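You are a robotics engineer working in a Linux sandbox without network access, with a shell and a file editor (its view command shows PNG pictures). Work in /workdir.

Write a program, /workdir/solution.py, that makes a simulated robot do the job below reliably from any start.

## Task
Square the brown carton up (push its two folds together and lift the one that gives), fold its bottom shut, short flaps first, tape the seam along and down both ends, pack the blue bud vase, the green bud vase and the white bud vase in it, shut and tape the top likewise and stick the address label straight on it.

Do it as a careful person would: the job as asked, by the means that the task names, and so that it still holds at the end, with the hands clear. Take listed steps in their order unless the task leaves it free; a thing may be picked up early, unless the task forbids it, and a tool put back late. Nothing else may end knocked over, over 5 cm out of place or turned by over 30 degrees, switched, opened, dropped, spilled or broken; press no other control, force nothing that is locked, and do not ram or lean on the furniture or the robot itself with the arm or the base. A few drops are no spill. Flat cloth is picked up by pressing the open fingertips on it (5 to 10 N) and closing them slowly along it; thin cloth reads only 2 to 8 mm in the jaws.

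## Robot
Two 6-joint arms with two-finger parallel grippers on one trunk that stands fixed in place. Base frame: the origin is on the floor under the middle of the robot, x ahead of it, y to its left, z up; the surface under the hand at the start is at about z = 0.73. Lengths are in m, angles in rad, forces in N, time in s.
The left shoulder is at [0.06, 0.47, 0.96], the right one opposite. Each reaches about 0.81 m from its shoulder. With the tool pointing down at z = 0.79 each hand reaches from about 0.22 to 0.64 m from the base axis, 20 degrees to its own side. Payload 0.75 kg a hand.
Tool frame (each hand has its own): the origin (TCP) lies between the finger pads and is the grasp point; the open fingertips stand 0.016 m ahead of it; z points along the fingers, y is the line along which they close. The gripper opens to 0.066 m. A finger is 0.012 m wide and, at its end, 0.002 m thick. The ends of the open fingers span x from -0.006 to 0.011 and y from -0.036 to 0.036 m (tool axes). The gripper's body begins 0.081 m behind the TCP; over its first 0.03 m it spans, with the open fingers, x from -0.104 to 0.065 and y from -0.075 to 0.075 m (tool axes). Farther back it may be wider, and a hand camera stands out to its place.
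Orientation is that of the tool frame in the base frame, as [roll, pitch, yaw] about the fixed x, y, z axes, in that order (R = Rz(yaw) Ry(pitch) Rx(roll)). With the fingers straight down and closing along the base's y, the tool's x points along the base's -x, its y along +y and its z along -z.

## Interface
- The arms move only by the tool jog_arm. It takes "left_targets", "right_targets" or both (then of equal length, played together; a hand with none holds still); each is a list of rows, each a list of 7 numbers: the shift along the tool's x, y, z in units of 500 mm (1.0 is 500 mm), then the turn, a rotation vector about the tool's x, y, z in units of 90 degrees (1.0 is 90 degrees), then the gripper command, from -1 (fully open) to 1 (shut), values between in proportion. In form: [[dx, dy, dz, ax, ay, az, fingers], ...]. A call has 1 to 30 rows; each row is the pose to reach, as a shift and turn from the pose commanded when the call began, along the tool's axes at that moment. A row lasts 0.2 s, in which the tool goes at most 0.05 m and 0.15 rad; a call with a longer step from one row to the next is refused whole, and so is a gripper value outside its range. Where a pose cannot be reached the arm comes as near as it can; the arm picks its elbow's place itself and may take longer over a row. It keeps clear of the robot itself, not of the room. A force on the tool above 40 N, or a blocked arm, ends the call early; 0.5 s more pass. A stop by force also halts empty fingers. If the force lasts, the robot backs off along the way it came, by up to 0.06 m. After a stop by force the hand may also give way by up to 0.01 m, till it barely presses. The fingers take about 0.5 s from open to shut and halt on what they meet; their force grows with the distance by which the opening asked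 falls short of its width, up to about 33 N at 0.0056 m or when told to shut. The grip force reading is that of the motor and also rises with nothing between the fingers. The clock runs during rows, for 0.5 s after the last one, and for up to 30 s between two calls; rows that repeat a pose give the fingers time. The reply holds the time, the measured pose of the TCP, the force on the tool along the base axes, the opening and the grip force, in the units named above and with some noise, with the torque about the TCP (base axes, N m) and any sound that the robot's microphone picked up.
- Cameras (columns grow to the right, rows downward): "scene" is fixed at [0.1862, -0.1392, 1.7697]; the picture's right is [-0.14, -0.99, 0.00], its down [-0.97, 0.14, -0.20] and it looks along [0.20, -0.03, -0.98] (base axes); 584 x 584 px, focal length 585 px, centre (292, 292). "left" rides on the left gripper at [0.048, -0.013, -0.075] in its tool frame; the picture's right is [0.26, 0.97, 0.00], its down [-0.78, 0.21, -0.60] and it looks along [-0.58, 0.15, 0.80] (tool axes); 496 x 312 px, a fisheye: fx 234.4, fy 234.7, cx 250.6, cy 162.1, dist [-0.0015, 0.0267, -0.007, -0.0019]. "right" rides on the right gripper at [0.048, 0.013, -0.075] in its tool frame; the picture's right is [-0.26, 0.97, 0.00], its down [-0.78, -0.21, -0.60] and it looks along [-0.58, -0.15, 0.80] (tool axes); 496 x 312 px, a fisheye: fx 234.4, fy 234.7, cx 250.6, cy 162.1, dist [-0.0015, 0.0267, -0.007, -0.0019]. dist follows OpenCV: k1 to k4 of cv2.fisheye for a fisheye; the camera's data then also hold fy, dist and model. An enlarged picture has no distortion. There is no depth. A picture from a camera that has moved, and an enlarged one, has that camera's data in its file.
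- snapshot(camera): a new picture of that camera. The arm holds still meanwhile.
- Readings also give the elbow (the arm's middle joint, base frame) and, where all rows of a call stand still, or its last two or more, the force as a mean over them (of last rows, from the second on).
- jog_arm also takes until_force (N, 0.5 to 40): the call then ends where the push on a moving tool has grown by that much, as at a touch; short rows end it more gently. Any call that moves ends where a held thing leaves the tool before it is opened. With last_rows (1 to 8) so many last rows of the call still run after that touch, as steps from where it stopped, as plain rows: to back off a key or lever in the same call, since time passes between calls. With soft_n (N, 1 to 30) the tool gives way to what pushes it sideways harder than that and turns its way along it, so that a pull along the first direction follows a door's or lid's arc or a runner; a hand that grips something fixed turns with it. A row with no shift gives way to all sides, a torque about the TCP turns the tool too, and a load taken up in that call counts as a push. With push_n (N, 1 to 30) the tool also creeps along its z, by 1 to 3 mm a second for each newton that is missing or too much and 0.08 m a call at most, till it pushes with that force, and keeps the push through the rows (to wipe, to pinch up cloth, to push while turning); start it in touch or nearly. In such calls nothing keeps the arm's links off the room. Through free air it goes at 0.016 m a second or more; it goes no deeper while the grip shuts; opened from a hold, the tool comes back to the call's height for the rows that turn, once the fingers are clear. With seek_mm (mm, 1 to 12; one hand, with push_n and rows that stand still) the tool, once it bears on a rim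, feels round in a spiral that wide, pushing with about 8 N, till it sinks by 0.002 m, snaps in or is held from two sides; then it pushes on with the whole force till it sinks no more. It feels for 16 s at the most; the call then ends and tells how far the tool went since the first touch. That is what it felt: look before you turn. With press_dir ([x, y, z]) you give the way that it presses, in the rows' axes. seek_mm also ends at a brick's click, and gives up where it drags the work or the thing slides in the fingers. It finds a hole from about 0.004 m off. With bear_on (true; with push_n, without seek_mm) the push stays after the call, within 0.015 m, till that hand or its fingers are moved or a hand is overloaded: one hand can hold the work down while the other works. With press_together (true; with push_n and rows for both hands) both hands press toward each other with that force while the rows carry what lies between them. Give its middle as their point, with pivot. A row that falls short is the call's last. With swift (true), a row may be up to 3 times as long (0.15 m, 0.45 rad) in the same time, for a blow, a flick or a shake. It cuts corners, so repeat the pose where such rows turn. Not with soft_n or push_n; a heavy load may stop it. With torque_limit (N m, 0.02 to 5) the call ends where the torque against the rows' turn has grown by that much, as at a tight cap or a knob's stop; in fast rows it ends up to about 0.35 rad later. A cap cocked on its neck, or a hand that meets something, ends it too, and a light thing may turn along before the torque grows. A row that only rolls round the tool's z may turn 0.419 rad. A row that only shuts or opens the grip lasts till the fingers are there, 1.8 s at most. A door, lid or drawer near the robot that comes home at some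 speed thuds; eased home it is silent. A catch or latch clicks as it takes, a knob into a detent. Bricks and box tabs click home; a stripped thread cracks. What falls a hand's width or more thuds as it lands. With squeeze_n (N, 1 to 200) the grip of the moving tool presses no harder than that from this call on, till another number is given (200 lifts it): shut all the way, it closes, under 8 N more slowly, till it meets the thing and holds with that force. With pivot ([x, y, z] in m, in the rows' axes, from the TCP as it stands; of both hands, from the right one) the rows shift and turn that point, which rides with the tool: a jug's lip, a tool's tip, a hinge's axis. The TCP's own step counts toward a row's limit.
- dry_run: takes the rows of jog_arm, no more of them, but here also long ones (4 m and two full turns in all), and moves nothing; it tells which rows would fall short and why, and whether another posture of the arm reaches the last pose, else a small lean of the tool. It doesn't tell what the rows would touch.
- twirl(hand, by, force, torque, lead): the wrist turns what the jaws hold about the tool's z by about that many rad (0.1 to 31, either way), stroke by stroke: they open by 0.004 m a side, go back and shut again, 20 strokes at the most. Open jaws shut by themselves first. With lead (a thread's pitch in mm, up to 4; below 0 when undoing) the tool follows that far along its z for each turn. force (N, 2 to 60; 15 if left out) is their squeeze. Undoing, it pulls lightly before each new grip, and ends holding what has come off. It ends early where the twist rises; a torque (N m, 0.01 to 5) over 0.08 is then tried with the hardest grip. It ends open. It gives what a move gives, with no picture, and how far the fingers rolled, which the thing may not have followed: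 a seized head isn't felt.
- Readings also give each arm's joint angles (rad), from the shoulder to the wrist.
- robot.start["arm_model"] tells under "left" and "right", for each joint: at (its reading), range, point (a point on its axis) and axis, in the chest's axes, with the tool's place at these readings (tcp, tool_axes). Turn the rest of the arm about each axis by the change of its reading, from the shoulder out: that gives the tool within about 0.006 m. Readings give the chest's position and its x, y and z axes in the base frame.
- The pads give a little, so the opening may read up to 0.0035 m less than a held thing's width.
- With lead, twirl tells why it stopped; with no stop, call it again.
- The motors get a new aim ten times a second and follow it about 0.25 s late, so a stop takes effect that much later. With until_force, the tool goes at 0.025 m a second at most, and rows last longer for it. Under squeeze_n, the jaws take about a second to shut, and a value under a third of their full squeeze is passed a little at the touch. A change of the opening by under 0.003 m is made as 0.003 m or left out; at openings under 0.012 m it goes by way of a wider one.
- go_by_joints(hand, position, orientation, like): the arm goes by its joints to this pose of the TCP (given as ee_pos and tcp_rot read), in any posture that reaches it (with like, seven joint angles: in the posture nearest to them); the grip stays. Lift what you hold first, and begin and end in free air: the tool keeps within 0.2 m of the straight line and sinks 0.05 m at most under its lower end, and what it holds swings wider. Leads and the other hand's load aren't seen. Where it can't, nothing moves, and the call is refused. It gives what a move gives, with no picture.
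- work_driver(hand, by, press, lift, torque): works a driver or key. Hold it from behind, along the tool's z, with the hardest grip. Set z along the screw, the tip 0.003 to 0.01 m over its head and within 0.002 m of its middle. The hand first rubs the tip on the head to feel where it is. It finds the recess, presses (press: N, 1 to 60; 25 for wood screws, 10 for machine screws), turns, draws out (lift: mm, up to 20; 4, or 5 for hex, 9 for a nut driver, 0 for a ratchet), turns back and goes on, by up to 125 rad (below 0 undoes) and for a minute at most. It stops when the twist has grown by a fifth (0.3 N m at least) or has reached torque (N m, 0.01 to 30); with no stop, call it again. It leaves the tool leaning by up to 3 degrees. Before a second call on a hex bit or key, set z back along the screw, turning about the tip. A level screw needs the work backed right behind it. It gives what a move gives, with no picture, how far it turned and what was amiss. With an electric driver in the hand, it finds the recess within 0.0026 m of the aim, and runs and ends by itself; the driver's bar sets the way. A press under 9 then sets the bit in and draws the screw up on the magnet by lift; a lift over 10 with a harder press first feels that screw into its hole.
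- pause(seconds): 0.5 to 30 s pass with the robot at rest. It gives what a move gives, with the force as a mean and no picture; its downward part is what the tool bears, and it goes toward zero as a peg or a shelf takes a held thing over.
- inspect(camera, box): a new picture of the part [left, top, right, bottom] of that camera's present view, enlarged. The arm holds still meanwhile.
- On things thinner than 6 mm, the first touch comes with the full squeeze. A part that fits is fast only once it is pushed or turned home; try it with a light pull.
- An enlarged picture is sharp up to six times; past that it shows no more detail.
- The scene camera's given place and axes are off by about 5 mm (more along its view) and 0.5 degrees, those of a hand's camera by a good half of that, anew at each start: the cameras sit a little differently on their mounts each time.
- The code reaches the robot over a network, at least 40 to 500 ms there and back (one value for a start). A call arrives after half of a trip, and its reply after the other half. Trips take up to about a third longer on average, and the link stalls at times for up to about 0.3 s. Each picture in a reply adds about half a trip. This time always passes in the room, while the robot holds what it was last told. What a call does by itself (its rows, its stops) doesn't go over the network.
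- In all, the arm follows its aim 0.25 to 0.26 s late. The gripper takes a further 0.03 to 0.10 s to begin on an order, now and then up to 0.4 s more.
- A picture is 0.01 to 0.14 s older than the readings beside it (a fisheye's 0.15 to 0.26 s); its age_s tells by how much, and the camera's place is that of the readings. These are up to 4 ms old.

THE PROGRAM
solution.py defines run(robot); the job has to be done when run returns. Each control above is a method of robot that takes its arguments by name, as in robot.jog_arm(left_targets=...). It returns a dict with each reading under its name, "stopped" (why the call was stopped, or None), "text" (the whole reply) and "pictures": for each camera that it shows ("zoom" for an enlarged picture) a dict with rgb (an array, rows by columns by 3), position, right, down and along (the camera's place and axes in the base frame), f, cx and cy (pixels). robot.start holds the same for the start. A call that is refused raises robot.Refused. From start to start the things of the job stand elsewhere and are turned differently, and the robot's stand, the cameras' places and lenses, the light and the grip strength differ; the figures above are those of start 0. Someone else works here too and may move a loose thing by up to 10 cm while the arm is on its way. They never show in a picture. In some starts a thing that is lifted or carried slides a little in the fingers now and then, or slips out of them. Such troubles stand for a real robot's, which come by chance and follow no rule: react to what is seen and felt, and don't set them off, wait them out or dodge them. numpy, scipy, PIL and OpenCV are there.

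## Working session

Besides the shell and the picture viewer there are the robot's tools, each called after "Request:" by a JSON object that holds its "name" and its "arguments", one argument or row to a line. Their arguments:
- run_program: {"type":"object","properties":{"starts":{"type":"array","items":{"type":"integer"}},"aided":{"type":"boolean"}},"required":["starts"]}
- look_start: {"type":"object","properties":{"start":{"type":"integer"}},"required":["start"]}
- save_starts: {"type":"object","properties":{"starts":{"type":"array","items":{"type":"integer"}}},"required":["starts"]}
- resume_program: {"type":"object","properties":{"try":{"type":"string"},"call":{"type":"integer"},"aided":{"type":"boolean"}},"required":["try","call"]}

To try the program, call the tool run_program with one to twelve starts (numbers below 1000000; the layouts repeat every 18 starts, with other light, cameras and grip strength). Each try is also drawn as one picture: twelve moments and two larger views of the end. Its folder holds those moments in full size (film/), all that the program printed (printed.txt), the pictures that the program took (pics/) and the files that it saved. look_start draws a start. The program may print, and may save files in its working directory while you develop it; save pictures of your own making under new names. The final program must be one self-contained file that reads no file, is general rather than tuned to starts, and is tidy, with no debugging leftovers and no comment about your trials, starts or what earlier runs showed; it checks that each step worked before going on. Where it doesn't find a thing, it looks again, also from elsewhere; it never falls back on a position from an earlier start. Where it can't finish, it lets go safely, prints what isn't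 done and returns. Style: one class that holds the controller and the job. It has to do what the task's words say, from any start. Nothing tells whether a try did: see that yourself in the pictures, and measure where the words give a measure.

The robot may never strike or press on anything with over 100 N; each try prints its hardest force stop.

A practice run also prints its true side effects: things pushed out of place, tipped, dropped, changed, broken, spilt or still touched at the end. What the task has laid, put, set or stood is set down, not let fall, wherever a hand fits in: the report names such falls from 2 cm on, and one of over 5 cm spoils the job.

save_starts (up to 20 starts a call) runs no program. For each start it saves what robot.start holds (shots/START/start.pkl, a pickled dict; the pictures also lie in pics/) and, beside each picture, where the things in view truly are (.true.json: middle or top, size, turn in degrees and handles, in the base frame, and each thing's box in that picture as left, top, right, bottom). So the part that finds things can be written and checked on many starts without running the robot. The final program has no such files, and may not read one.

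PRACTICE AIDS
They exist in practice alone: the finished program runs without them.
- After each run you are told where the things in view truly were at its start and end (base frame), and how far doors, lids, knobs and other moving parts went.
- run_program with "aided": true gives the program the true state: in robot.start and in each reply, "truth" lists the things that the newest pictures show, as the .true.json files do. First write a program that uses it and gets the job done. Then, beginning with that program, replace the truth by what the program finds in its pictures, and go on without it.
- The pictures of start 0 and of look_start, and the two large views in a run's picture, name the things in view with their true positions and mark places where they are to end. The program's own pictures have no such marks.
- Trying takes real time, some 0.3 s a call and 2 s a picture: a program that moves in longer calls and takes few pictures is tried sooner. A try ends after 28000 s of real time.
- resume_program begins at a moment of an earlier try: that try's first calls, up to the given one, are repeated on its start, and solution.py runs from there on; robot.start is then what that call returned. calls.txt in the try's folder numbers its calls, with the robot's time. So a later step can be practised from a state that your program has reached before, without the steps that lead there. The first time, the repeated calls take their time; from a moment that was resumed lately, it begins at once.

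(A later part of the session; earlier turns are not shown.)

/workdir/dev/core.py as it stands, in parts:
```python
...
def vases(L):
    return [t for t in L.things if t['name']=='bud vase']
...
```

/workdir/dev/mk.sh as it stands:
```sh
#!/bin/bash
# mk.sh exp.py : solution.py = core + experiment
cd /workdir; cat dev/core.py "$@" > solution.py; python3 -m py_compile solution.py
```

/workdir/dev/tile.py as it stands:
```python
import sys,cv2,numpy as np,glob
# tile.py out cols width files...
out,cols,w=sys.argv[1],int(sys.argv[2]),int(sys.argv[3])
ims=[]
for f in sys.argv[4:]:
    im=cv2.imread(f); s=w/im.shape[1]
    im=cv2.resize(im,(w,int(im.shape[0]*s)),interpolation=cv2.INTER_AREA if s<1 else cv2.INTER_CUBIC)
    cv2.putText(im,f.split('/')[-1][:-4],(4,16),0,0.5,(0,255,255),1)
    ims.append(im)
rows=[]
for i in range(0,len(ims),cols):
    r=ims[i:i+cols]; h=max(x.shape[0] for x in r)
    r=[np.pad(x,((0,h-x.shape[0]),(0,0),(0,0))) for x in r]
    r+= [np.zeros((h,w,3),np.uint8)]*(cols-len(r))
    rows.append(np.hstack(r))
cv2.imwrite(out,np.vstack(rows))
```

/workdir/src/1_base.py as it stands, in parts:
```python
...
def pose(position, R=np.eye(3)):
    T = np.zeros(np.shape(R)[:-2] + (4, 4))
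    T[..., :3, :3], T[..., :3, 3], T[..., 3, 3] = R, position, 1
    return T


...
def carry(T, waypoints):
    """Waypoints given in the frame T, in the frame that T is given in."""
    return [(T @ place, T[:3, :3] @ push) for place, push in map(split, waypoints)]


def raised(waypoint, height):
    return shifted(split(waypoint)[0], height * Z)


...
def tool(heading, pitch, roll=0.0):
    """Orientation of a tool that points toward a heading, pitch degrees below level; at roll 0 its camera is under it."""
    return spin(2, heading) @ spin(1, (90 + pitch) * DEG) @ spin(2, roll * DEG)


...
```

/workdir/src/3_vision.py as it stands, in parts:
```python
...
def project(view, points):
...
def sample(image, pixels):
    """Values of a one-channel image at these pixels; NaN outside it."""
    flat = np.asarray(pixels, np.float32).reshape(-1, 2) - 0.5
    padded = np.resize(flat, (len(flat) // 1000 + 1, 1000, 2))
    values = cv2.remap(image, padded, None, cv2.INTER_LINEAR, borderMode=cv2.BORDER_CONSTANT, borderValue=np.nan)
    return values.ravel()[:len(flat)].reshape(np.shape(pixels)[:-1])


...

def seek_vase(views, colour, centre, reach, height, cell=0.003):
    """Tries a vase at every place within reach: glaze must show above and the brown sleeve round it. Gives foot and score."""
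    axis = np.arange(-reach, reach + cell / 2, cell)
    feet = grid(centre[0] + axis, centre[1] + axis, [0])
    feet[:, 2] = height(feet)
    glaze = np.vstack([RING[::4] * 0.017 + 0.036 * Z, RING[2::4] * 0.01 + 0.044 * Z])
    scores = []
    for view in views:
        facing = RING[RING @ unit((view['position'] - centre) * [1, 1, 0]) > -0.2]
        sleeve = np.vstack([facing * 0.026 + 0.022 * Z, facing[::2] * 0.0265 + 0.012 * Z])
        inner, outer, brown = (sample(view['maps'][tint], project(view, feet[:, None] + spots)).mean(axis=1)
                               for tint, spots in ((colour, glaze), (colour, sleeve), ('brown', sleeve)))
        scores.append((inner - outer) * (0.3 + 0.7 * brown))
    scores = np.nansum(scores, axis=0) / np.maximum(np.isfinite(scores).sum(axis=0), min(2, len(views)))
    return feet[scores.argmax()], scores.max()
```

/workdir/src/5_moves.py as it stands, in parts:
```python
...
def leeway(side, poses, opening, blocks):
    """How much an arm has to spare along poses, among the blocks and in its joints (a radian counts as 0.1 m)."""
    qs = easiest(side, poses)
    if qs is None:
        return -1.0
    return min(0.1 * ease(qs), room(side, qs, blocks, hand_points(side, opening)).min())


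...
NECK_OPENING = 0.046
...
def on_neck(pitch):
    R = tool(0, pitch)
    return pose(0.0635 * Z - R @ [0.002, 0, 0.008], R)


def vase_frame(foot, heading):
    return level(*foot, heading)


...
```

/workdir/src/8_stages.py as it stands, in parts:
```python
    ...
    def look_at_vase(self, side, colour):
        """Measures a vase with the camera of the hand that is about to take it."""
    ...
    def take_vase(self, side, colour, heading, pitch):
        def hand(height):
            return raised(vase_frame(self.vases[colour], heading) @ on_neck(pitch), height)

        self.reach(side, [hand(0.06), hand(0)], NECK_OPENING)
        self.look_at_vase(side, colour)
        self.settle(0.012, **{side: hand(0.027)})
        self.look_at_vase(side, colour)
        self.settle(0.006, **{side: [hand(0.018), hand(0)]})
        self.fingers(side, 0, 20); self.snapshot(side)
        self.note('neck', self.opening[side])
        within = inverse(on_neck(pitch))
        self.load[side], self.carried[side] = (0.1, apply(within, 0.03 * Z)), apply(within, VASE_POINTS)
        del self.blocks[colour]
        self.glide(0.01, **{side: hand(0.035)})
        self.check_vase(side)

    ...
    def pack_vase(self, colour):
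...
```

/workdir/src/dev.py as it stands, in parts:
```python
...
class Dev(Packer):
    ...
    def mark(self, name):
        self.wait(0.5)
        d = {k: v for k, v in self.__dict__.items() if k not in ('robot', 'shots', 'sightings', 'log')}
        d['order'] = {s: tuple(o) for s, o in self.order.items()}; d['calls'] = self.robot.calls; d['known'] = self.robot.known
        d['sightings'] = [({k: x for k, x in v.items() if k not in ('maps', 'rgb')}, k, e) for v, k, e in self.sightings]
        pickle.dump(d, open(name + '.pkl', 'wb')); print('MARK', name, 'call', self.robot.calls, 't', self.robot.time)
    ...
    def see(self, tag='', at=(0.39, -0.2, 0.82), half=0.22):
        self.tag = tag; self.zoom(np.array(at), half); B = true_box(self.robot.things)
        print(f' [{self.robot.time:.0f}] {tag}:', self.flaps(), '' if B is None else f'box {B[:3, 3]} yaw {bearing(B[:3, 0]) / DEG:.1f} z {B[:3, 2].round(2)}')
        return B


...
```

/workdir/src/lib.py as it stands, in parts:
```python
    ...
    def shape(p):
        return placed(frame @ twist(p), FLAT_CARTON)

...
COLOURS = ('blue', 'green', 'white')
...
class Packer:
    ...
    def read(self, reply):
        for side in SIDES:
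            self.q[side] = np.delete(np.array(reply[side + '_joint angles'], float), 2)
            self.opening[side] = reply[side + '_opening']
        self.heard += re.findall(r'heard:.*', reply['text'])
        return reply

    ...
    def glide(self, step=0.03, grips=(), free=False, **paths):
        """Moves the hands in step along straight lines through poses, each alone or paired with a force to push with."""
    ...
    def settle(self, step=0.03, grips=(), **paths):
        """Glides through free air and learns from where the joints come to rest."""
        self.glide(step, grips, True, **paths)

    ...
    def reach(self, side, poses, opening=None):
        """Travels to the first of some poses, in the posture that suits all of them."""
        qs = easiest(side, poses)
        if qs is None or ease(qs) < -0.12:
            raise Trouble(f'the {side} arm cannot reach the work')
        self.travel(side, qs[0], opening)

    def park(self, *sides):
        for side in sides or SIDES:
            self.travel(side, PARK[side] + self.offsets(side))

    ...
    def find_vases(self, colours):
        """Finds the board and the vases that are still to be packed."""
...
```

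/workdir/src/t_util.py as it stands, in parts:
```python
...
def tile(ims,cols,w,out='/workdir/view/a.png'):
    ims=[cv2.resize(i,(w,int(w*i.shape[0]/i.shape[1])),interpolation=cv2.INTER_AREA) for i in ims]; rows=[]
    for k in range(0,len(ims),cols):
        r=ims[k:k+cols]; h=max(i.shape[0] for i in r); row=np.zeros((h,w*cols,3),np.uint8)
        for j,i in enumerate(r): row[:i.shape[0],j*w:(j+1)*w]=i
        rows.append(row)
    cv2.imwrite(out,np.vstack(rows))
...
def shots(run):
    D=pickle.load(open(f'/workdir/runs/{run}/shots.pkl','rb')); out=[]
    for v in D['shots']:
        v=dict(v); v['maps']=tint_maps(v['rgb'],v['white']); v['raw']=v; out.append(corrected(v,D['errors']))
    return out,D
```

```bash
cd /workdir/src; cat 5_moves.py; cat dev.py; cat x/pack.py; cat mk.sh; cat t_util.py
```

```text
# ---------------------------------------------------------------- the room, and hand poses for the steps

TABLE_BLOCK = (pose([0.6, 0, TABLE - 0.1]), np.array([0.45, 1.5, 0.1]))
FIXTURES = [(pose([-0.03, 0, 0.7]), np.array([0.202, 0.62, 0.1])),
            (pose([0.06, 0.47, 0.87]), np.array([0.06, 0.06, 0.1])),
            (pose([0.06, -0.47, 0.87]), np.array([0.06, 0.06, 0.1])),
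            (pose([0.736, 0, 0.837], spin(1, 29 * DEG)), np.array([0.05, 1.5, 0.15]))]
PARK = {side: postures(side, pose(SHOULDER[side] + 0.25 * toward(SIGN[side] * 1.1) + 0.04 * Z,
                                  tool(SIGN[side] * 1.1, 90)))[0] for side in SIDES}


def viewpoints(side, target, distance, pitches):
    """Easy postures in which a hand's camera has a point in the free upper part of its picture, from farther if need be."""
    found = []
    for stretch, drop in ((1, 0), (1.15, 7), (1.3, 15), (1.45, 22)):
        sight = MOUNT[side] + stretch * distance * unit([-0.36, -0.09 * SIGN[side], 0.93])
        for turn, pitch, roll in itertools.product(range(-60, 61, 20), pitches, range(-135, 181, 45)):
            R = tool(bearing(target - SHOULDER[side]) + turn * DEG, pitch - drop, roll)
            found += [q for q in postures(side, pose(target - R @ sight, R))[:1] if ease(q) > 0.15 and abs(q[3]) < 1.7]
        if len(found) > 30:
            break
    return np.array(found).reshape(-1, 6)


def spare(points, blocks):
    return min(block_distance(block, points).min() for block in blocks)


def leeway(side, poses, opening, blocks):
    """How much an arm has to spare along poses, among the blocks and in its joints (a radian counts as 0.1 m)."""
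    qs = easiest(side, poses)
    if qs is None:
        return -1.0
    return min(0.1 * ease(qs), room(side, qs, blocks, hand_points(side, opening)).min())


def best_of(candidates, margins):
    """The candidate whose least margin is the greatest, and that margin."""
    best = (None, -np.inf)
    for candidate in candidates:
        least = np.inf
        for margin in margins(candidate):
            least = min(least, margin)
            if least <= best[1]:
                break
        else:
            best = (candidate, least)
    return best


# Squaring. The floor frame lies on the table under the lower long wall; x runs from the left fold to the right one.

def floor_frame(place):
    skew = place[3] if len(place) > 3 else FLAT_SKEW
    return level(*(place[:2] - HALF_W * np.cos(skew) * toward(place[2])[:2]), TABLE, place[2])


def backstop(roll, u, height, pitch=56):
    """The shut left hand behind the left fold."""
    return tip_at([u, 0, height], tool(0, pitch, roll), 0.002)


def backstop_leeway(G, roll, blocks):
    spots = (-0.115, 0.03), (-0.115, 0), (-0.1, 0), (-0.106, 0.011, 46), (-0.125, 0.1)
    return leeway('left', [G @ backstop(roll, *spot) for spot in spots], 0, blocks)


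def lifter(u, height, pitch=72):
    """The open right hand with its lower fingertip at the right fold."""
    return tip_at([u, 0, height], tool(np.pi, pitch, 90), 0.002, -WIDE / 2)


def raising(degrees, pitch=72):
    """The right hand on the arc that the right fold takes as the carton opens."""
    radius = 2 * HALF_W - np.interp(degrees, [2, 20], [0, 0.001])
    height = np.interp(degrees, [2, 20], [0.005, CARD]) + radius * np.sin(degrees * DEG)
    return lifter(0.0985 + radius * np.cos(degrees * DEG), height, pitch)


def bending(degrees, gap=0.0):
    """Past square the fold would bite the finger in it, so the other finger goes on, on the upper wall."""
    spot = [0.033 + 2 * HALF_W * np.cos(degrees * DEG), 0, 2 * CARD + 2 * HALF_W * np.sin(degrees * DEG) + gap]
    return tip_at(spot, tool(np.pi, 96, 90), 0.002, WIDE / 2)


def raising_push(degrees):
    """The push on that fold: against the creases, and along the wall so that the carton neither tips nor slides off."""
    c, s = np.cos(degrees * DEG), np.sin(degrees * DEG)
    across = np.interp(degrees, [2, 25, 70, 128, 135], [0, 3, 5, 6, 8])
    along = np.interp(degrees, [2, 6, 25, 45, 75, 88, 100, 120], [9, 16, 15, 11, 7, 22, 22, 9])
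    return across * np.array([-s, 0, c]) - along * np.array([c, 0, s])


def holding(roll, degrees):
    """The left hand's pose and push while the carton opens; it leans back to keep clear of the rising wall."""
    part = np.interp(degrees, [50, 90], [0, 1])
    return (backstop(roll, -0.1015 - 0.003 * part, 0.002 + 0.009 * part, 56 - 10 * part), np.array([4, 0, -1]))


def dragging(place, height):
    """The open right hand upright on the flat carton."""
    return level(*place[:2], TABLE, place[2]) @ tip_at([0.025, 0, height], tool(np.pi / 2, 90))


def pinching(hinge, heading, pitch):
    """The right hand on a long flap that points toward it."""
    R = tool(heading, pitch, -90)
    return pose(hinge - R[:, 2] * (0.022 + TIP), R)


OPENING_POSES = [lifter(0.255, 0), *map(raising, (20, 45, 70, 90)), *map(bending, (90, 112, 135))]
FLAT_POINTS = grid(np.linspace(-0.165, 0.165, 12), np.linspace(-0.114, 0.114, 9), [0.006])
LEANING_POINTS = grid(np.linspace(0, 0.13, 8), np.linspace(-0.114, 0.114, 11), [0]) @ spin(1, 136 * DEG) + [-0.103, 0, 0]


def squaring_margins(place, site, blocks):
    """Yields the margins (m) that dragging the flat carton from its place to a site and squaring it there would have."""
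    G = floor_frame(site)
    yield 0.03 - 0.01 * norm(site[:2] - place[:2]) - 0.002 * abs(site[2] - place[2])
    flat = apply(level(*site[:2], TABLE, site[2]), FLAT_POINTS)
    yield min(flat[:, 0].min() - 0.2, apply(G, [[-0.115, 0, 0], [0.25, 0, 0]])[:, 0].min() - 0.28)
    yield spare(np.vstack([flat, apply(G, LEANING_POINTS)]), blocks)
    yield max(backstop_leeway(G, roll, blocks) for roll in (-90, 90))
    yield leeway('right', [G @ T for T in OPENING_POSES], WIDE, blocks)
    hinge, heading = apply(G, [0, -LONG_H, 0.135]), site[2] + np.pi / 2
    yield leeway('right', [pinching(hinge - toward(heading) * back, heading, 30) for back in (0.05, 0)], WIDE, blocks)
    way = [spare(apply(level(*p[:2], TABLE, p[2]), FLAT_POINTS), blocks) for p in np.linspace(place, site, 6)]
    yield min(way) if min(way) < way[0] - 0.002 else np.inf


def best_site(ranges, favourite, margins):
    """The site (x, y, yaw) with the best margins, on a grid and then on a finer one round its best."""
    sites = grid(*ranges)
    site, _ = best_of(sites[np.argsort(norm((sites - favourite) * [1, 1, 0.1]))], margins)
    return best_of(site + grid(*[np.array([0, -1, 1, -2, 2]) * (values[1] - values[0]) / 3 for values in ranges]), margins)


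def plan_squaring(place, blocks):
    ranges = np.arange(0.34, 0.48, 0.018), np.arange(-0.36, -0.15, 0.018), np.arange(-105, -49, 9) * DEG
    return best_site(ranges, [0.39, -0.28, -1.35], lambda site: squaring_margins(place, site, blocks))




# Flaps, tape and turning over; all in the frame of the standing carton. A waypoint is a pose and a push.

NEAR, FRONT, FAR, BACK = range(4)
STRADDLE, TUCK, TWO_TIPS, CLAMP = 0.034, 0.052, 0.05, 7
WORK_SITE = np.array([0.4, -0.19, 147 * DEG])


def on_flap(flap, degrees, radius, gap):
    """A spot over a flap's outer face, and the push there that bends the flap so far."""
    out, c, s = toward(flap * np.pi / 2), np.cos(degrees * DEG), np.sin(degrees * DEG)
    half, height, width = (HALF_W, LONG_H, 1) if flap % 2 else (HALF_L, SHORT_H, 0.45)
    face, moment = out * c + Z * s, width * np.interp(degrees, [-30, 0, 25, 90, 135], [-0.22, 0, 0.21, 0.35, 0.45])
    spot = out * (half + CARD / 2) + Z * height + (Z * c - out * s) * radius + face * (CARD / 2 + gap)
    return spot, -face * moment / radius


def spreading(side, degrees):
    """A half open hand astride a long flap, its inner finger on the flap."""
    flap, R = (BACK, tool(np.pi, 45)) if side == 'left' else (FRONT, tool(0, 70))
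    spot, push = on_flap(flap, degrees, 0.047, -CARD)
    return tip_at(spot + 0.03 * X, R, y=-STRADDLE / 2), push * (degrees < 0)


def folding_short(side, degrees, gap=0.0):
    flap, R = (NEAR, tool(np.pi, 40)) if side == 'left' else (FAR, tool(0, np.interp(degrees, [0, 90], [62, 85]), 90))
    spot, push = on_flap(flap, degrees, 0.045, gap + 0.0025)
    return tip_at(spot, R), push


def tucking(flap, x, depth, force=0, opening=TUCK):
    """The right hand upright astride an end wall, its inner fingertip on the short flap so far from the middle."""
    return tip_at(toward(flap * np.pi / 2) * (x + opening / 2) + [0, -0.002, SHORT_H - depth], tool(0, 90, 90)), -Z * force


def folding_long(side, degrees, gap=0.0):
    flap, R = (BACK, tool(135 * DEG, 40)) if side == 'left' else (FRONT, tool(-90 * DEG, 33))
    spot, push = on_flap(flap, degrees, 0.05, gap + 0.003)
    return tip_at(spot + 0.02 * X, R), push


def holding_down(opening, roll, force, y=-0.017, gap=0.0):
    """The left hand with one fingertip on the shut back flap; opened and rolled level, the other is on the front flap."""
    return tip_at([0.02, y, LONG_H + CARD / 2 + gap], tool(135 * DEG, 40, roll), 0.007, opening / 2), -Z * force


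def clamping(side, y, z, gap=0.0, force=0):
    """A shut hand on an end wall."""
    R = tool(-192 * DEG, 48) if side == 'left' else tool(-32 * DEG, 50)
    return tip_at([-SIGN[side] * (HALF_L + CARD + gap), y, z], R, -0.001), SIGN[side] * force * X


GUN_GRASP = pose([-0.185, 0.0335, -0.009], tool(0, 51, 180))
GUN_POINTS = np.vstack([drum(GUN_HUB, (0.055, -0.028), (0.055, 0.028))[::2], grid((0.012, -0.03), (-0.012, 0.03), (-0.028, 0.028)),
                        grid((-0.2, -0.25, -0.3), (0.022, 0.045), (-0.015, 0.015))])


ROLLER_OUT, ROLLER_UP = HALF_L + CARD + 0.012, CARD / 2 + 0.012


def gun_at(x, height, degrees, y=0.0):
    """The upright gun, its roller so high above the long hinges and its handle so far above the way ahead."""
    nose = -np.cos(degrees * DEG) * X - np.sin(degrees * DEG) * Z
    return pose([x, y, LONG_H + height], np.column_stack([nose, np.cross(Y, nose), Y]))


TAPE_WAY = [gun_at(-0.135, 0.05, 100, 0.06), gun_at(-0.125, -0.035, 108), gun_at(-0.1, 0.014, 85), gun_at(-0.04, 0.014, 85),
            gun_at(0.02, 0.014, 83), gun_at(0.06, 0.014, 70), gun_at(0.1, 0.014, 55), gun_at(0.116, -0.044, 30)]
CARTON_ROOM = np.vstack([grid(np.linspace(-0.105, 0.105, 7), (-half, half), [height - LONG_H])
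                         for half, height in ((0.07, 0.004), (0.08, 0.04), (0.1, 0.075))])
WORK_POSES = {'left': [[spreading('left', 18), spreading('left', -28)],
                       [folding_short('left', 0, 0.03), folding_short('left', 95)],
                       [folding_long('left', -10, 0.02), folding_long('left', 90), holding_down(TWO_TIPS, 0, 0)],
                       [clamping('left', 0, 0.08, 0.03), clamping('left', 0, 0.02, 0.025), clamping('left', 0, 0.02)]],
              'right': [[folding_short('right', 0, 0.03), tucking(FAR, 0.07, -0.05), tucking(NEAR, 0.07, 0.035)],
                        [folding_long('right', -10, 0.02), folding_long('right', 90)],
                        [clamping('right', 0, 0.08, 0.03), clamping('right', 0, 0.02, 0.025), clamping('right', 0, 0.02)]]}


def work_margins(site, blocks, edge):
    """Yields the margins (m) that the work on the standing carton would have at a site, with the table's edge at x = edge."""
    frames = [standing(site, upright) for upright in (True, False)]
    yield 0.03 - 0.03 * norm(site[:2] - WORK_SITE[:2]) - 0.005 * abs(site[2] - WORK_SITE[2])
    yield apply(frames[0], [HALF_L, HALF_W, 0])[0] - edge + 0.03
    yield spare(apply(frames[0], CARTON_ROOM), blocks)
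    for side in SIDES:
        for k, way in enumerate(WORK_POSES[side], 1):
            for frame in frames[:1] if k == len(WORK_POSES[side]) else frames:
                yield leeway(side, carry(frame, way), STRADDLE, blocks)


def plan_work(blocks, edge):
    ranges = np.arange(0.37, 0.45, 0.015), np.arange(-0.26, -0.15, 0.015), np.arange(130, 165, 6) * DEG
    return best_site(ranges, WORK_SITE, lambda site: work_margins(site, blocks, edge))


# Vases. A vase's frame lies in its foot, x toward the heading of the hand that holds it.

NECK_OPENING = 0.046
VASE_POINTS = drum(0 * Z, (VASE_RADIUS, 0), (VASE_RADIUS, 0.03))[::2]
# Where the vases go: close round the middle, so that the short flaps can be bent down past them. With each: the hand's
# heading and pitches, for its camera to stay inside the flaps, and the side from which the vase is slid into place.
SLOTS = [((-0.021, 0.034), 90, (80, 72, 64), (0.004, -0.007)), ((-0.021, -0.034), -90, (80, 72, 64), (0.004, 0.004)),
         ((0.024, 0.002), -90, (89,), (0.014, 0))]


def on_neck(pitch):
    R = tool(0, pitch)
    return pose(0.0635 * Z - R @ [0.002, 0, 0.008], R)


def vase_frame(foot, heading):
    return level(*foot, heading)


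def best_hold(side, foot, pitches, blocks):
    """The heading and pitch with which a hand best takes or leaves a vase, and the margin that it has."""
    def margins(hold):
        yield 0.03 - 0.004 * abs(wrap(hold[0] - ahead)) - 0.0004 * (pitches[0] - hold[1])
        yield leeway(side, [raised(vase_frame(foot, hold[0]) @ on_neck(hold[1]), up) for up in (0.06, 0)], NECK_OPENING, blocks)

    ahead = bearing(foot - SHOULDER[side])
    return best_of([(ahead + turn * DEG, pitch) for pitch in pitches for turn in (0, 20, -20, 45, -45, 80, -80)], margins)


def packing_way(slot, skew):
    """The vase's frames in the carton's frame, from above the flaps down into its slot."""
    (x, y), heading, _, (dx, dy) = slot
    floor, turn = CARD - LONG_H, spin(2, (heading + skew) * DEG)
    lean = -np.sign(x) * np.interp(abs(x + dx), [0.02, 0.04], [4, 10]) * DEG
    return [pose([x + dx, y + dy, floor + up], spin(1, lean) @ turn) for up in (0.185, 0.105, 0.05, 0.009)] + [
        pose([x, y, floor + 0.0015], spin(1, -np.sign(x) * 4 * DEG) @ turn)]


def plan_relay(foot, pitch, pitches, board, edge, blocks):
    """A free spot on the board or the table where the left hand can set a vase down for the right one."""
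    def margins(spot):
        yield 0.03 - 0.02 * abs(spot[0] - 0.36) - 0.02 * abs(spot[1])
        inside = -block_distance((board[0], BOARD_HALF + Z), spot)
        yield (inside - 0.012) if inside > 0 else min(-inside - 0.02, spot[0] - edge - 0.02)
        yield spare(spot + 0.02 * Z + VASE_POINTS, blocks) - 0.005
        yield best_hold('right', spot, pitches, blocks)[1]
        yield best_hold('left', spot, (pitch,), blocks)[1]

    spots = grid(np.arange(0.3, 0.48, 0.015), np.arange(-0.12, 0.1, 0.015), [TABLE])
    spots[block_distance(board, spots + 0.005 * Z) < 0, 2] = BOARD_TOP
    return best_of(spots[np.argsort(norm(spots[:, :2] - [0.36, 0]))], margins)


# ================================================================ development only
import pickle, time, traceback
np.set_printoptions(precision=3, suppress=True, linewidth=200)


def true_box(things):
    A, B = [], []
    side = {'left': (-0.10175, 0, 0.0445), 'right': (0.10175, 0, 0.0445), 'front': (0, 0.06675, 0.048), 'back': (0, -0.06675, 0.048)}
    for t in things:
        w = t['name'].split()
        if w[:2] != ['brown', 'carton'] or w[-1] == 'inside': continue
        x, y, h = side['front' if len(w) == 2 else w[2]]
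        if w[-1] == 'flap': A.append([x, y, h if w[3] == 'top' else -h]); B.append(t['pivot'])
        else: A.append([x, y, 0]); B.append(t['centre'])
    if len(A) < 3: return None
    A, B = np.array(A), np.array(B); R = Rotation.align_vectors(B - B.mean(0), A - A.mean(0))[0].as_matrix()
    return pose(B.mean(0) - R @ A.mean(0), R)


def true_gun(things, guess):
    g = [t for t in things if t['name'] == 'red tape gun']
    if not g: return None
    g = g[0]
    def T(v): return pose(guess[:3, 3] + v[:3], Rotation.from_rotvec(v[3:]).as_matrix() @ guess[:3, :3])
    def f(v):
        G = T(v); x = G[:3, 0]
        r = [G[:3] @ [-0.1415, 0.051, 0, 1] - g['centre'], G[:3] @ [-0.2345, 0.0335, 0, 1] - g['handles'][0], [0.1 * (np.arccos(G[2, 2]) - g['tilt'] * DEG)], 0.002 * v[3:], [0.1 * (x[1] * np.cos(g['yaw'] * DEG) - x[0] * np.sin(g['yaw'] * DEG))]]
        r.append([0.5 * (np.abs(G[2, :3]) @ [0.307, 0.125, 0.058] - g['foot_top_z'][1] + g['foot_top_z'][0])])
        return np.concatenate(r)
    return T(min((least_squares(f, np.r_[0, 0, 0, guess[:3, 1] * a]) for a in (0.01, 0.3, -0.3)), key=lambda r: r.cost).x)


class Spy:
    """Passes calls on to the robot and keeps the last reply, the truth and the time."""
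    def __init__(self, robot):
        self.inner, self.start, self.Refused = robot, robot.start, robot.Refused
        self.things, self.known, self.time, self.calls, self.last = [], {}, 0, 0, robot.start
    def __getattr__(self, name):
        def call(**k):
            try: r = getattr(self.inner, name)(**k)
            except self.Refused as e:
                print('   refused', name, str(e)[:120]); raise
            self.calls += 1; self.time = r.get('time', self.time)
            if 'left_ee_pos' in r: self.last = r
            if r.get('truth'):
                self.things = r['truth']
                for t in r['truth']: self.known[t['name']] = t
            extra = [l[:150] for l in r['text'].split('\n') if l and not l.startswith(('left', 'right', 'time', 'chest', 'stops so far', 'heard: rip'))]
            if extra and name in ('jog_arm', 'go_by_joints'): print('   >>', self.calls, extra)
            return r
        return call


class Dev(Packer):
    def __init__(self, robot, state=None):
        self.shots = []; self.tag = ''; self.log = []
        super().__init__(Spy(robot))
        if state:
            d = pickle.load(open('/workdir/runs/' + state + '.pkl', 'rb')); self.robot.calls = d.pop('calls'); self.robot.known = d.pop('known')
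            d['order'] = {s: Order(*o) for s, o in d['order'].items()}
            self.__dict__.update(d)
            if 'STOOD' in globals(): self.__dict__.update(STOOD)
    def developed(self, picture, camera):
        v = super().developed(picture, camera)
        self.shots.append(dict({k: x for k, x in v.items() if k != 'maps'}, truth=self.robot.things, tag=self.tag, errors=self.errors.copy(), white=np.median(self.whites[camera], axis=0) if self.whites[camera] else np.ones(3), qs=dict(self.q)))
        return v
    def play(self, orders, *a, **k):
        super().play(orders, *a, **k); self.jot(orders, 'jog')
    def send_by_joints(self, side, order):
        r = super().send_by_joints(side, order); self.jot([side], 'joints'); return r
    def jot(self, sides, how):
        r = self.robot.last
        self.log += [(s, how, self.q[s].copy(), tuple(self.order[s]), np.r_[r[s + '_force'], r[s + '_wrist_torque']], self.tag, self.load[s][0]) for s in sides]
    def mark(self, name):
        self.wait(0.5)
        d = {k: v for k, v in self.__dict__.items() if k not in ('robot', 'shots', 'sightings', 'log')}
        d['order'] = {s: tuple(o) for s, o in self.order.items()}; d['calls'] = self.robot.calls; d['known'] = self.robot.known
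        d['sightings'] = [({k: x for k, x in v.items() if k not in ('maps', 'rgb')}, k, e) for v, k, e in self.sightings]
        pickle.dump(d, open(name + '.pkl', 'wb')); print('MARK', name, 'call', self.robot.calls, 't', self.robot.time)
    def save(self):
        pickle.dump(dict(shots=self.shots, errors=self.errors, known=self.robot.known, log=self.log), open('shots.pkl', 'wb'))
    def flaps(self):
        return ' '.join(''.join(w[0] for w in t['name'].split()[2:]) + '=%.1f' % t['now'] for t in sorted(self.robot.things, key=lambda t: t['name']) if 'now' in t)
    def grasp_from_truth(self):
        G0 = self.at('right') @ inverse(self.grasp); G = true_gun(self.robot.things, G0); B = true_box(self.robot.things)
        if G is None or B is None: return print('   gun unseen')
        G = shifted(G, standing(self.box, self.upright)[:3, 3] - B[:3, 3]) if not hasattr(self, 'gauge') else shifted(G, self.gauge)
        D = inverse(G0) @ G
        print('    gun slip', np.round(rotation_vector(D[:3, :3]) / DEG, 1), np.round(D[:3, 3] * 1000), 'roller', apply(inverse(standing(self.box, self.upright)), G[:3, 3]) - LONG_H * Z, self.opening['right'], len(self.heard), self.heard[-1:])
        return G
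    def vrep(self):
        B = true_box(self.robot.things)
        if B is not None:
            if B[2, 2] < 0: return
            B = B @ pose(0 * Z, spin(2, np.pi * (B[:3, 0] @ toward(self.box[2]) < 0)))
            print('    vases', *[(np.round(1000 * (apply(inverse(B), t['centre']) + (LONG_H - CARD / 2 - 0.035) * Z)).astype(int).tolist(), t['tilt']) for t in self.robot.things if t['name'] == 'bud vase'])
    def rep(self, tag=''):
        r = self.robot.last
        print(' ', tag, *[f"{s[0]} {tip_of(self.at(s))} e{np.round((self.at(s) - self.goal(s))[:3, 3] * 1000).astype(int)} F{np.round(r[s + '_force']).astype(int)}" for s in SIDES])
    def see(self, tag='', at=(0.39, -0.2, 0.82), half=0.22):
        self.tag = tag; self.zoom(np.array(at), half); B = true_box(self.robot.things)
        print(f' [{self.robot.time:.0f}] {tag}:', self.flaps(), '' if B is None else f'box {B[:3, 3]} yaw {bearing(B[:3, 0]) / DEG:.1f} z {B[:3, 2].round(2)}')
        return B


def run(robot):
    job = Dev(robot, globals().get('STATE'))
    t0 = time.time()
    try: experiment(job)
    except Exception: print(traceback.format_exc()[-900:])
    finally: job.save(); print('end', job.robot.time, 'calls', job.robot.calls, 'real %.0f' % (time.time() - t0))

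STATE='082_start3/taped'
def experiment(J):
    print(J.site); J.find_box(); J.turn_over(); J.see('flipped'); J.find_box(); J.spread_flaps(); J.find_box(); J.shove(); J.mark('upright')
    J.find_vases(COLOURS); J.park()
    for c in COLOURS: J.tag=c; J.pack_vase(c)
    J.park(); J.see('all',half=0.14); J.mark('packed')
#!/bin/bash
# mk.sh [dev file]: builds solution.py (final when no argument)
cd /workdir/src; cat [0-8]_*.py > lib.py
if [ -n "$1" ]; then cat lib.py dev.py "$1" > ../solution.py; else cat lib.py 9_main.py > ../solution.py; fi
python3 -m py_compile ../solution.py
import sys,pickle,time,glob,json
sys.path.insert(0,'/workdir/dev')
from lay import things
sys.path.insert(0,'/workdir/src')
from lib import *
np.set_printoptions(precision=3,suppress=True,linewidth=200)
def prep(p,white=None):
    p=dict(p); 
    for k in('position','right','down','along'): p[k]=np.array(p[k])
    p['maps']=tint_maps(p['rgb'],table_colour(p) if white is None else white); return p
def draw(view,solids_list,crop=None):
    im=np.ascontiguousarray(view['rgb'][:,:,::-1])
    for solids in solids_list:
        for u in outline(view,solids,0.008)[1]: cv2.circle(im,(int(u[0]),int(u[1])),1,(255,0,255),-1)
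    return im
def tile(ims,cols,w,out='/workdir/view/a.png'):
    ims=[cv2.resize(i,(w,int(w*i.shape[0]/i.shape[1])),interpolation=cv2.INTER_AREA) for i in ims]; rows=[]
    for k in range(0,len(ims),cols):
        r=ims[k:k+cols]; h=max(i.shape[0] for i in r); row=np.zeros((h,w*cols,3),np.uint8)
        for j,i in enumerate(r): row[:i.shape[0],j*w:(j+1)*w]=i
        rows.append(row)
    cv2.imwrite(out,np.vstack(rows))
STARTS=list(range(18))+list(range(1001,1021))
def shots(run):
    D=pickle.load(open(f'/workdir/runs/{run}/shots.pkl','rb')); out=[]
    for v in D['shots']:
        v=dict(v); v['maps']=tint_maps(v['rgb'],v['white']); v['raw']=v; out.append(corrected(v,D['errors']))
    return out,D
```

```bash
cd /workdir/src; python3 - <<'E'
import re
s=open('3_vision.py').read()
s=s.replace("""        inner, outer, brown = (sample(view['maps'][tint], project(view, feet[:, None] + spots)).mean(axis=1)
                               for tint, spots in ((colour, glaze), (colour, sleeve), ('brown', sleeve)))
""","""        inner, outer, brown = (seen_mean(sample(view['maps'][tint], project(view, feet[:, None] + spots)))
                               for tint, spots in ((colour, glaze), (colour, sleeve), ('brown', sleeve)))
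""")
s=s.replace("""def seek_vase(""","""def seen_mean(values):
    \"\"\"Each row's mean over the values that were in view; NaN where under a third were.\"\"\"
    seen = np.isfinite(values).sum(axis=1)
    return np.where(3 * seen >= values.shape[1], np.nansum(values, axis=1) / np.maximum(seen, 1), np.nan)


def seek_vase(""")
open('3_vision.py','w').write(s)
s=open('8_stages.py').read()
s=s.replace("""        def hand(height):
            return raised(vase_frame(self.vases[colour], heading) @ on_neck(pitch), height)

        self.reach(side, [hand(0.06), hand(0)], NECK_OPENING)
        self.look_at_vase(side, colour)
        self.settle(0.012, **{side: hand(0.027)})
        self.look_at_vase(side, colour)
        self.settle(0.006, **{side: [hand(0.018), hand(0)]})
""","""        def hand(back):
            return vase_frame(self.vases[colour], heading) @ on_neck(pitch, back)

        self.reach(side, [hand(0.06), hand(0)], NECK_OPENING)
        self.look_at_vase(side, colour)
        self.settle(0.012, **{side: hand(0.027)})
        self.look_at_vase(side, colour)
        self.settle(0.006, **{side: [hand(0.018), hand(0)]})
""")
s=s.replace("self.glide(0.01, **{side: hand(0.035)})","self.glide(0.01, **{side: raised(hand(0), 0.035)})")
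open('8_stages.py','w').write(s)
s=open('5_moves.py').read()
s=s.replace("""def on_neck(pitch):
    R = tool(0, pitch)
    return pose(0.0635 * Z - R @ [0.002, 0, 0.008], R)""","""def on_neck(pitch, back=0.0):
    R = tool(0, pitch)
    return pose(0.0635 * Z - R @ [0.002, 0, 0.008 + back], R)""")
s=s.replace("yield leeway(side, [raised(vase_frame(foot, hold[0]) @ on_neck(hold[1]), up) for up in (0.06, 0)], NECK_OPENING, blocks)",
"""way = [on_neck(hold[1], 0.06), on_neck(hold[1]), raised(on_neck(hold[1]), 0.035)]
        yield leeway(side, carry(vase_frame(foot, hold[0]), way), NECK_OPENING, blocks)""")
open('5_moves.py','w').write(s)
E
cat > x/pack.py <<'E'

STATE='083_start3/upright'
def experiment(J):
    J.find_vases(COLOURS); J.park()
    for c in COLOURS: J.tag=c; J.pack_vase(c)
    J.park(); J.see('all',half=0.14); J.mark('packed')
E
./mk.sh x/pack.py; grep -n "def carry" -A4 1_base.py; nproc
```

```text
79:def carry(T, waypoints):
80-    """Waypoints given in the frame T, in the frame that T is given in."""
81-    return [(T @ place, T[:3, :3] @ push) for place, push in map(split, waypoints)]
82-
83-
2
```

Request:
{"name": "resume_program", "arguments": {
  "try": "083_start3",
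  "call": 398,
  "aided": true
}}

```text
start 3: the program ran to its end; ended at 813 s after 118 calls; force stops 0; side effects: none; picture: runs/084_start3/film.png
truly, at the start (base frame, m): bud vase middle [0.38, 0.05, 0.777], turned 71.0 degrees; brown carton inside top [0.447, -0.244, 0.798], turned -109.0 degrees; bud vase middle [0.356, -0.044, 0.777], turned 71.0 degrees; bud vase middle [0.447, -0.019, 0.777], turned 71.0 degrees; address label middle [0.59, 0.017, 0.805], turned -110.0 degrees; brown carton back bottom flap middle [0.368, -0.354, 0.74], turned to 0.0 degrees (shut 90.0, open 0.0); brown carton back wall middle [0.445, -0.38, 0.74], turned to 178.0 degrees (shut 90.0, open 0.0); brown carton front bottom flap middle [0.41, -0.231, 0.732], turned to 0.0 degrees (shut 90.0, open 0.0); brown carton left bottom flap middle [0.425, -0.199, 0.738], turned to 0.0 degrees (shut 90.0, open 0.0); brown carton left wall middle [0.498, -0.224, 0.738], turned to 2.0 degrees (shut 90.0, open 0.0); brown carton back top flap middle [0.522, -0.407, 0.74], turned to 0.0 degrees (shut 90.0, open 0.0); brown carton front top flap middle [0.564, -0.284, 0.732], turned to 0.0 degrees (shut 90.0, open 0.0); brown carton left top flap middle [0.571, -0.249, 0.738], turned to 0.0 degrees (shut 90.0, open 0.0); vase board middle [0.405, -0.01, 0.736], turned -109.0 degrees; red tape gun middle [0.47, -0.57, 0.759], turned -10.0 degrees
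truly, at the end (base frame, m): brown carton middle [0.442, -0.138, 0.78], turned -37.0 degrees; bud vase middle [0.397, -0.224, 0.77], turned -106.0 degrees; bud vase middle [0.437, -0.176, 0.77], turned 148.0 degrees; bud vase middle [0.38, -0.171, 0.772], turned 39.0 degrees; address label middle [0.59, 0.017, 0.805], turned -110.0 degrees; brown carton back top flap middle [0.358, -0.251, 0.861], turned to -11.2 degrees (shut 90.0, open 0.0); brown carton left top flap middle [0.321, -0.13, 0.857], turned to 0.0 degrees (shut 90.0, open 0.0); brown carton left wall middle [0.321, -0.13, 0.78], turned to 89.3 degrees (shut 90.0, open 0.0); brown carton back wall middle [0.362, -0.245, 0.78], turned to 90.7 degrees (shut 90.0, open 0.0); brown carton front top flap middle [0.445, -0.133, 0.861], turned to -10.4 degrees (shut 90.0, open 0.0); brown carton left bottom flap middle [0.347, -0.15, 0.735], turned to 89.8 degrees (shut 90.0, open 0.0); brown carton back bottom flap middle [0.382, -0.219, 0.732], turned to 90.1 degrees (shut 90.0, open 0.0); brown carton right top flap middle [0.483, -0.253, 0.857], turned to 0.0 degrees (shut 90.0, open 0.0); brown carton front bottom flap middle [0.422, -0.164, 0.732], turned to 90.1 degrees (shut 90.0, open 0.0); brown carton right wall middle [0.483, -0.253, 0.78], turned to 89.3 degrees (shut 90.0, open 0.0); brown carton right bottom flap middle [0.456, -0.233, 0.735], turned to 89.8 degrees (shut 90.0, open 0.0)
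truly, parts that move: brown carton back bottom flap turns from 90 (shut) to 0 (open) degrees: 0 at the start, 0 to 90.3 on the way, 90.1 at the end; brown carton back wall turns from 90 (shut) to 0 (open) degrees: 178 at the start, 90.7 to 178 on the way, 90.7 at the end; brown carton front bottom flap turns from 90 (shut) to 0 (open) degrees: 0 at the start, 0 to 90.3 on the way, 90.1 at the end; brown carton left bottom flap turns from 90 (shut) to 0 (open) degrees: 0 at the start, 0 to 90 on the way, 89.8 at the end; brown carton left wall turns from 90 (shut) to 0 (open) degrees: 2 at the start, 2 to 89.3 on the way, 89.3 at the end; brown carton back top flap turns from 90 (shut) to 0 (open) degrees: 0 at the start, -25.5 to 0.6 on the way, -11.2 at the end; brown carton front top flap turns from 90 (shut) to 0 (open) degrees: 0 at the start, -23.5 to 0.7 on the way, -10.4 at the end; brown carton left top flap turns from 90 (shut) to 0 (open) degrees: 0 at the start, 0 to 0 on the way, 0 at the end
   vase blue [4.217 2.606 0.075] 0.9471419146191464 0.7894736842105263
   vase blue [0.226 0.474 0.043] 0.9476702074892456 0.8292682926829268
   neck 0.0199
   still [0.348 0.678] [ 0.458 -1.149  0.    -0.736  0.1    0.71 ] 0.7413793103448276
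  down l [0.162 0.248 0.985] e[-3  3  0] F[ 1 -2 -1] r [ 0.4   -0.23   0.794] e[0 2 2] F[12 12 -5]
 [712] packed: bbf=90.1 btf=-11.2 bw=90.7 fbf=90.2 ftf=-10.4 lbf=89.9 ltf=0.0 lw=89.3 rtf=0.0 rw=89.3 box [ 0.402 -0.191  0.78 ] yaw -37.1 z [ 0. -0.  1.]
    vases ([-16, 29, 1], 6) ([138, -127, 8], 0) ([79, -201, 8], 0)
   vase green [2.689 1.983 2.704] 0.9911885205437154 0.9487179487179487
   vase green [-0.306  0.589  0.215] 0.9972135543823242 0.926829268292683
   neck 0.0209
   still [-0.077 -0.258] [-0.105 -0.809  0.    -0.87   0.     0.544] 0.7950819672131147
  down l [0.161 0.247 0.986] e[-4  3  1] F[ 1 -1  0] r [ 0.444 -0.175  0.794] e[ 0 -1  1] F[-8 -5  6]
 [751] packed: bbf=90.1 btf=-11.2 bw=90.7 fbf=90.2 ftf=-10.4 ltf=0.0 lw=89.3 rbf=89.8 rtf=0.0 rw=89.3 box [ 0.402 -0.192  0.78 ] yaw -37.1 z [-0.  0.  1.]
    vases ([-16, 29, 1], 6) ([-19, -33, 1], 7) ([79, -201, 8], 0)
   relay [0.36  0.    0.742] 0.015000000000000024
   vase white [-3.93   2.671  0.063] 0.8781912861175941 0.47058823529411764
   vase white [-0.323  0.385  0.009] 0.9201882388985103 0.39473684210526316
   neck 0.0201
   vase white [1.332 3.158 0.069] 0.5500944058285935 0.5517241379310345
   vase white [-0.711 -5.688 13.348] 0.5353171618256013 0.896551724137931
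   neck 0.0203
   still [0.24  0.413] [ 0.28  -1.065  0.    -0.809  0.     0.761] 0.8849557522123894
  down l [0.163 0.247 0.987] e[-2  2  2] F[ 2 -4 -1] r [ 0.392 -0.18   0.798] e[1 2 6] F[ 2  3 17]
 [809] packed: bbf=90.1 btf=-11.2 bw=90.7 fbf=90.1 ftf=-10.4 lbf=89.8 ltf=0.0 lw=89.3 rtf=0.0 rw=89.3 box [ 0.402 -0.191  0.78 ] yaw -37.1 z [ 0. -0.  1.]
    vases ([-16, 29, 1], 6) ([-19, -33, 1], 6) ([30, -3, 3], 12)
 [812] all: bbf=90.1 btf=-11.2 bw=90.7 fbf=90.1 ftf=-10.4 lbf=89.8 ltf=0.0 lw=89.3 rtf=0.0 rw=89.3 box [ 0.402 -0.191  0.78 ] yaw -37.1 z [ 0. -0.  1.]
MARK packed call 516 t 812.9
end 812.9 calls 516 real 100
```

```bash
cd /workdir; ls runs/084_start3/pics | tr '\n' ' ' | sed 's/[0-9]*_[a-z]*.json //g'; python3 dev/tile.py view/a.png 4 400 $(ls runs/084_start3/pics/*.png | tail -12)
```

```text
453_zoom.png 456_left.png 462_right.png 465_right.png 469_right.png 476_zoom.png 478_right.png 481_right.png 484_right.png 489_zoom.png 495_right.png 498_right.png 502_right.png 507_zoom.png 509_right.png 512_right.png 515_right.png 520_zoom.png 524_left.png 527_left.png 531_left.png 545_right.png 548_right.png 552_right.png 556_zoom.png 558_right.png 561_right.png 564_right.png 569_zoom.png 572_zoom.png 
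```

View /workdir/view/a.png

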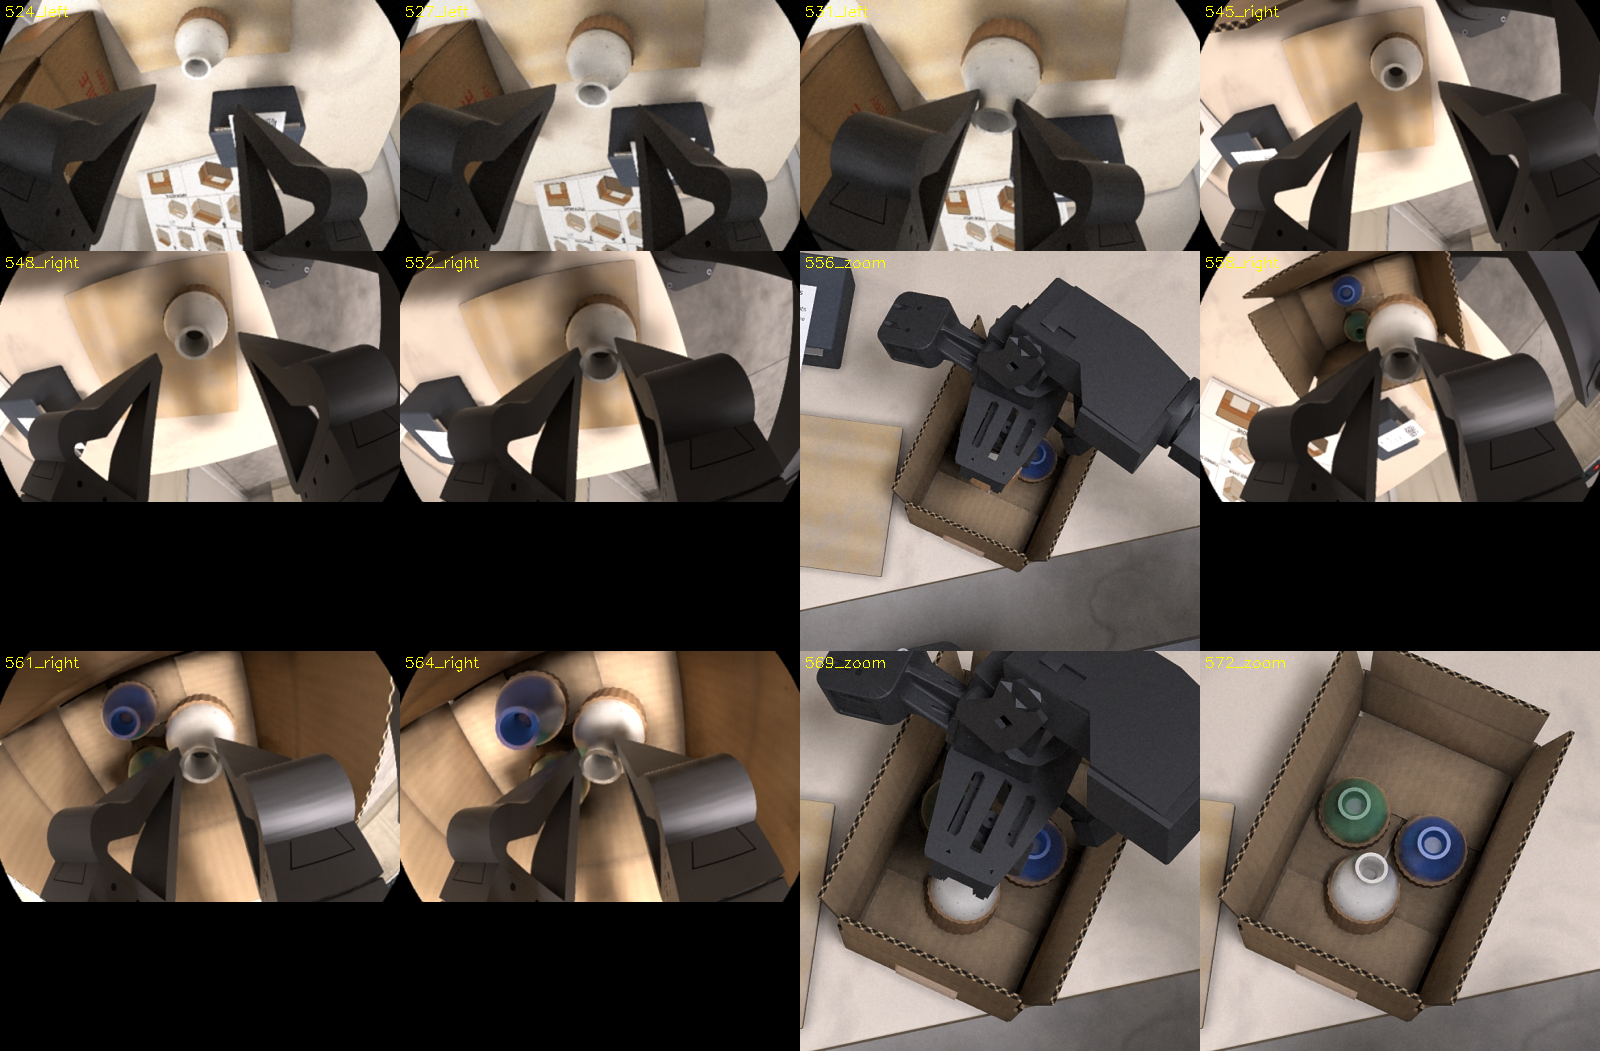

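```bash
cd /workdir/src; cat > t17.py <<'E'
from t_util import *
S,D=shots('084_start3')
V=[v for v in S if v['camera']!='scene']
ims=[]
for k,v in enumerate(V):
    print(k,v['camera'],v['tag'],end='; ')
for k in (13,14,16,17):
    v=V[k]
    ims+=[v['rgb'][:,:,::-1]]+[cv2.cvtColor((np.nan_to_num(v['maps'][t],nan=0.2).clip(0,1)*255).astype(np.uint8),cv2.COLOR_GRAY2BGR) for t in('white','brown')]
    rgb=v['rgb'].astype(np.float32)+4; rb=np.log(rgb[...,0]/v['white'][0])-np.log(rgb[...,2]/v['white'][2])
    ims.append(cv2.applyColorMap(np.clip((rb+0.3)/1.2*255,0,255).astype(np.uint8),cv2.COLORMAP_JET))
tile(ims,4,400)
E
python3 t17.py
```

```text
0 left spread; 1 right blue; 2 right blue; 3 right blue; 4 right blue; 5 right blue; 6 right blue; 7 right green; 8 right green; 9 right green; 10 right green; 11 right green; 12 right green; 13 left white; 14 left white; 15 left white; 16 right white; 17 right white; 18 right white; 19 right white; 20 right white; 21 right white; 
```

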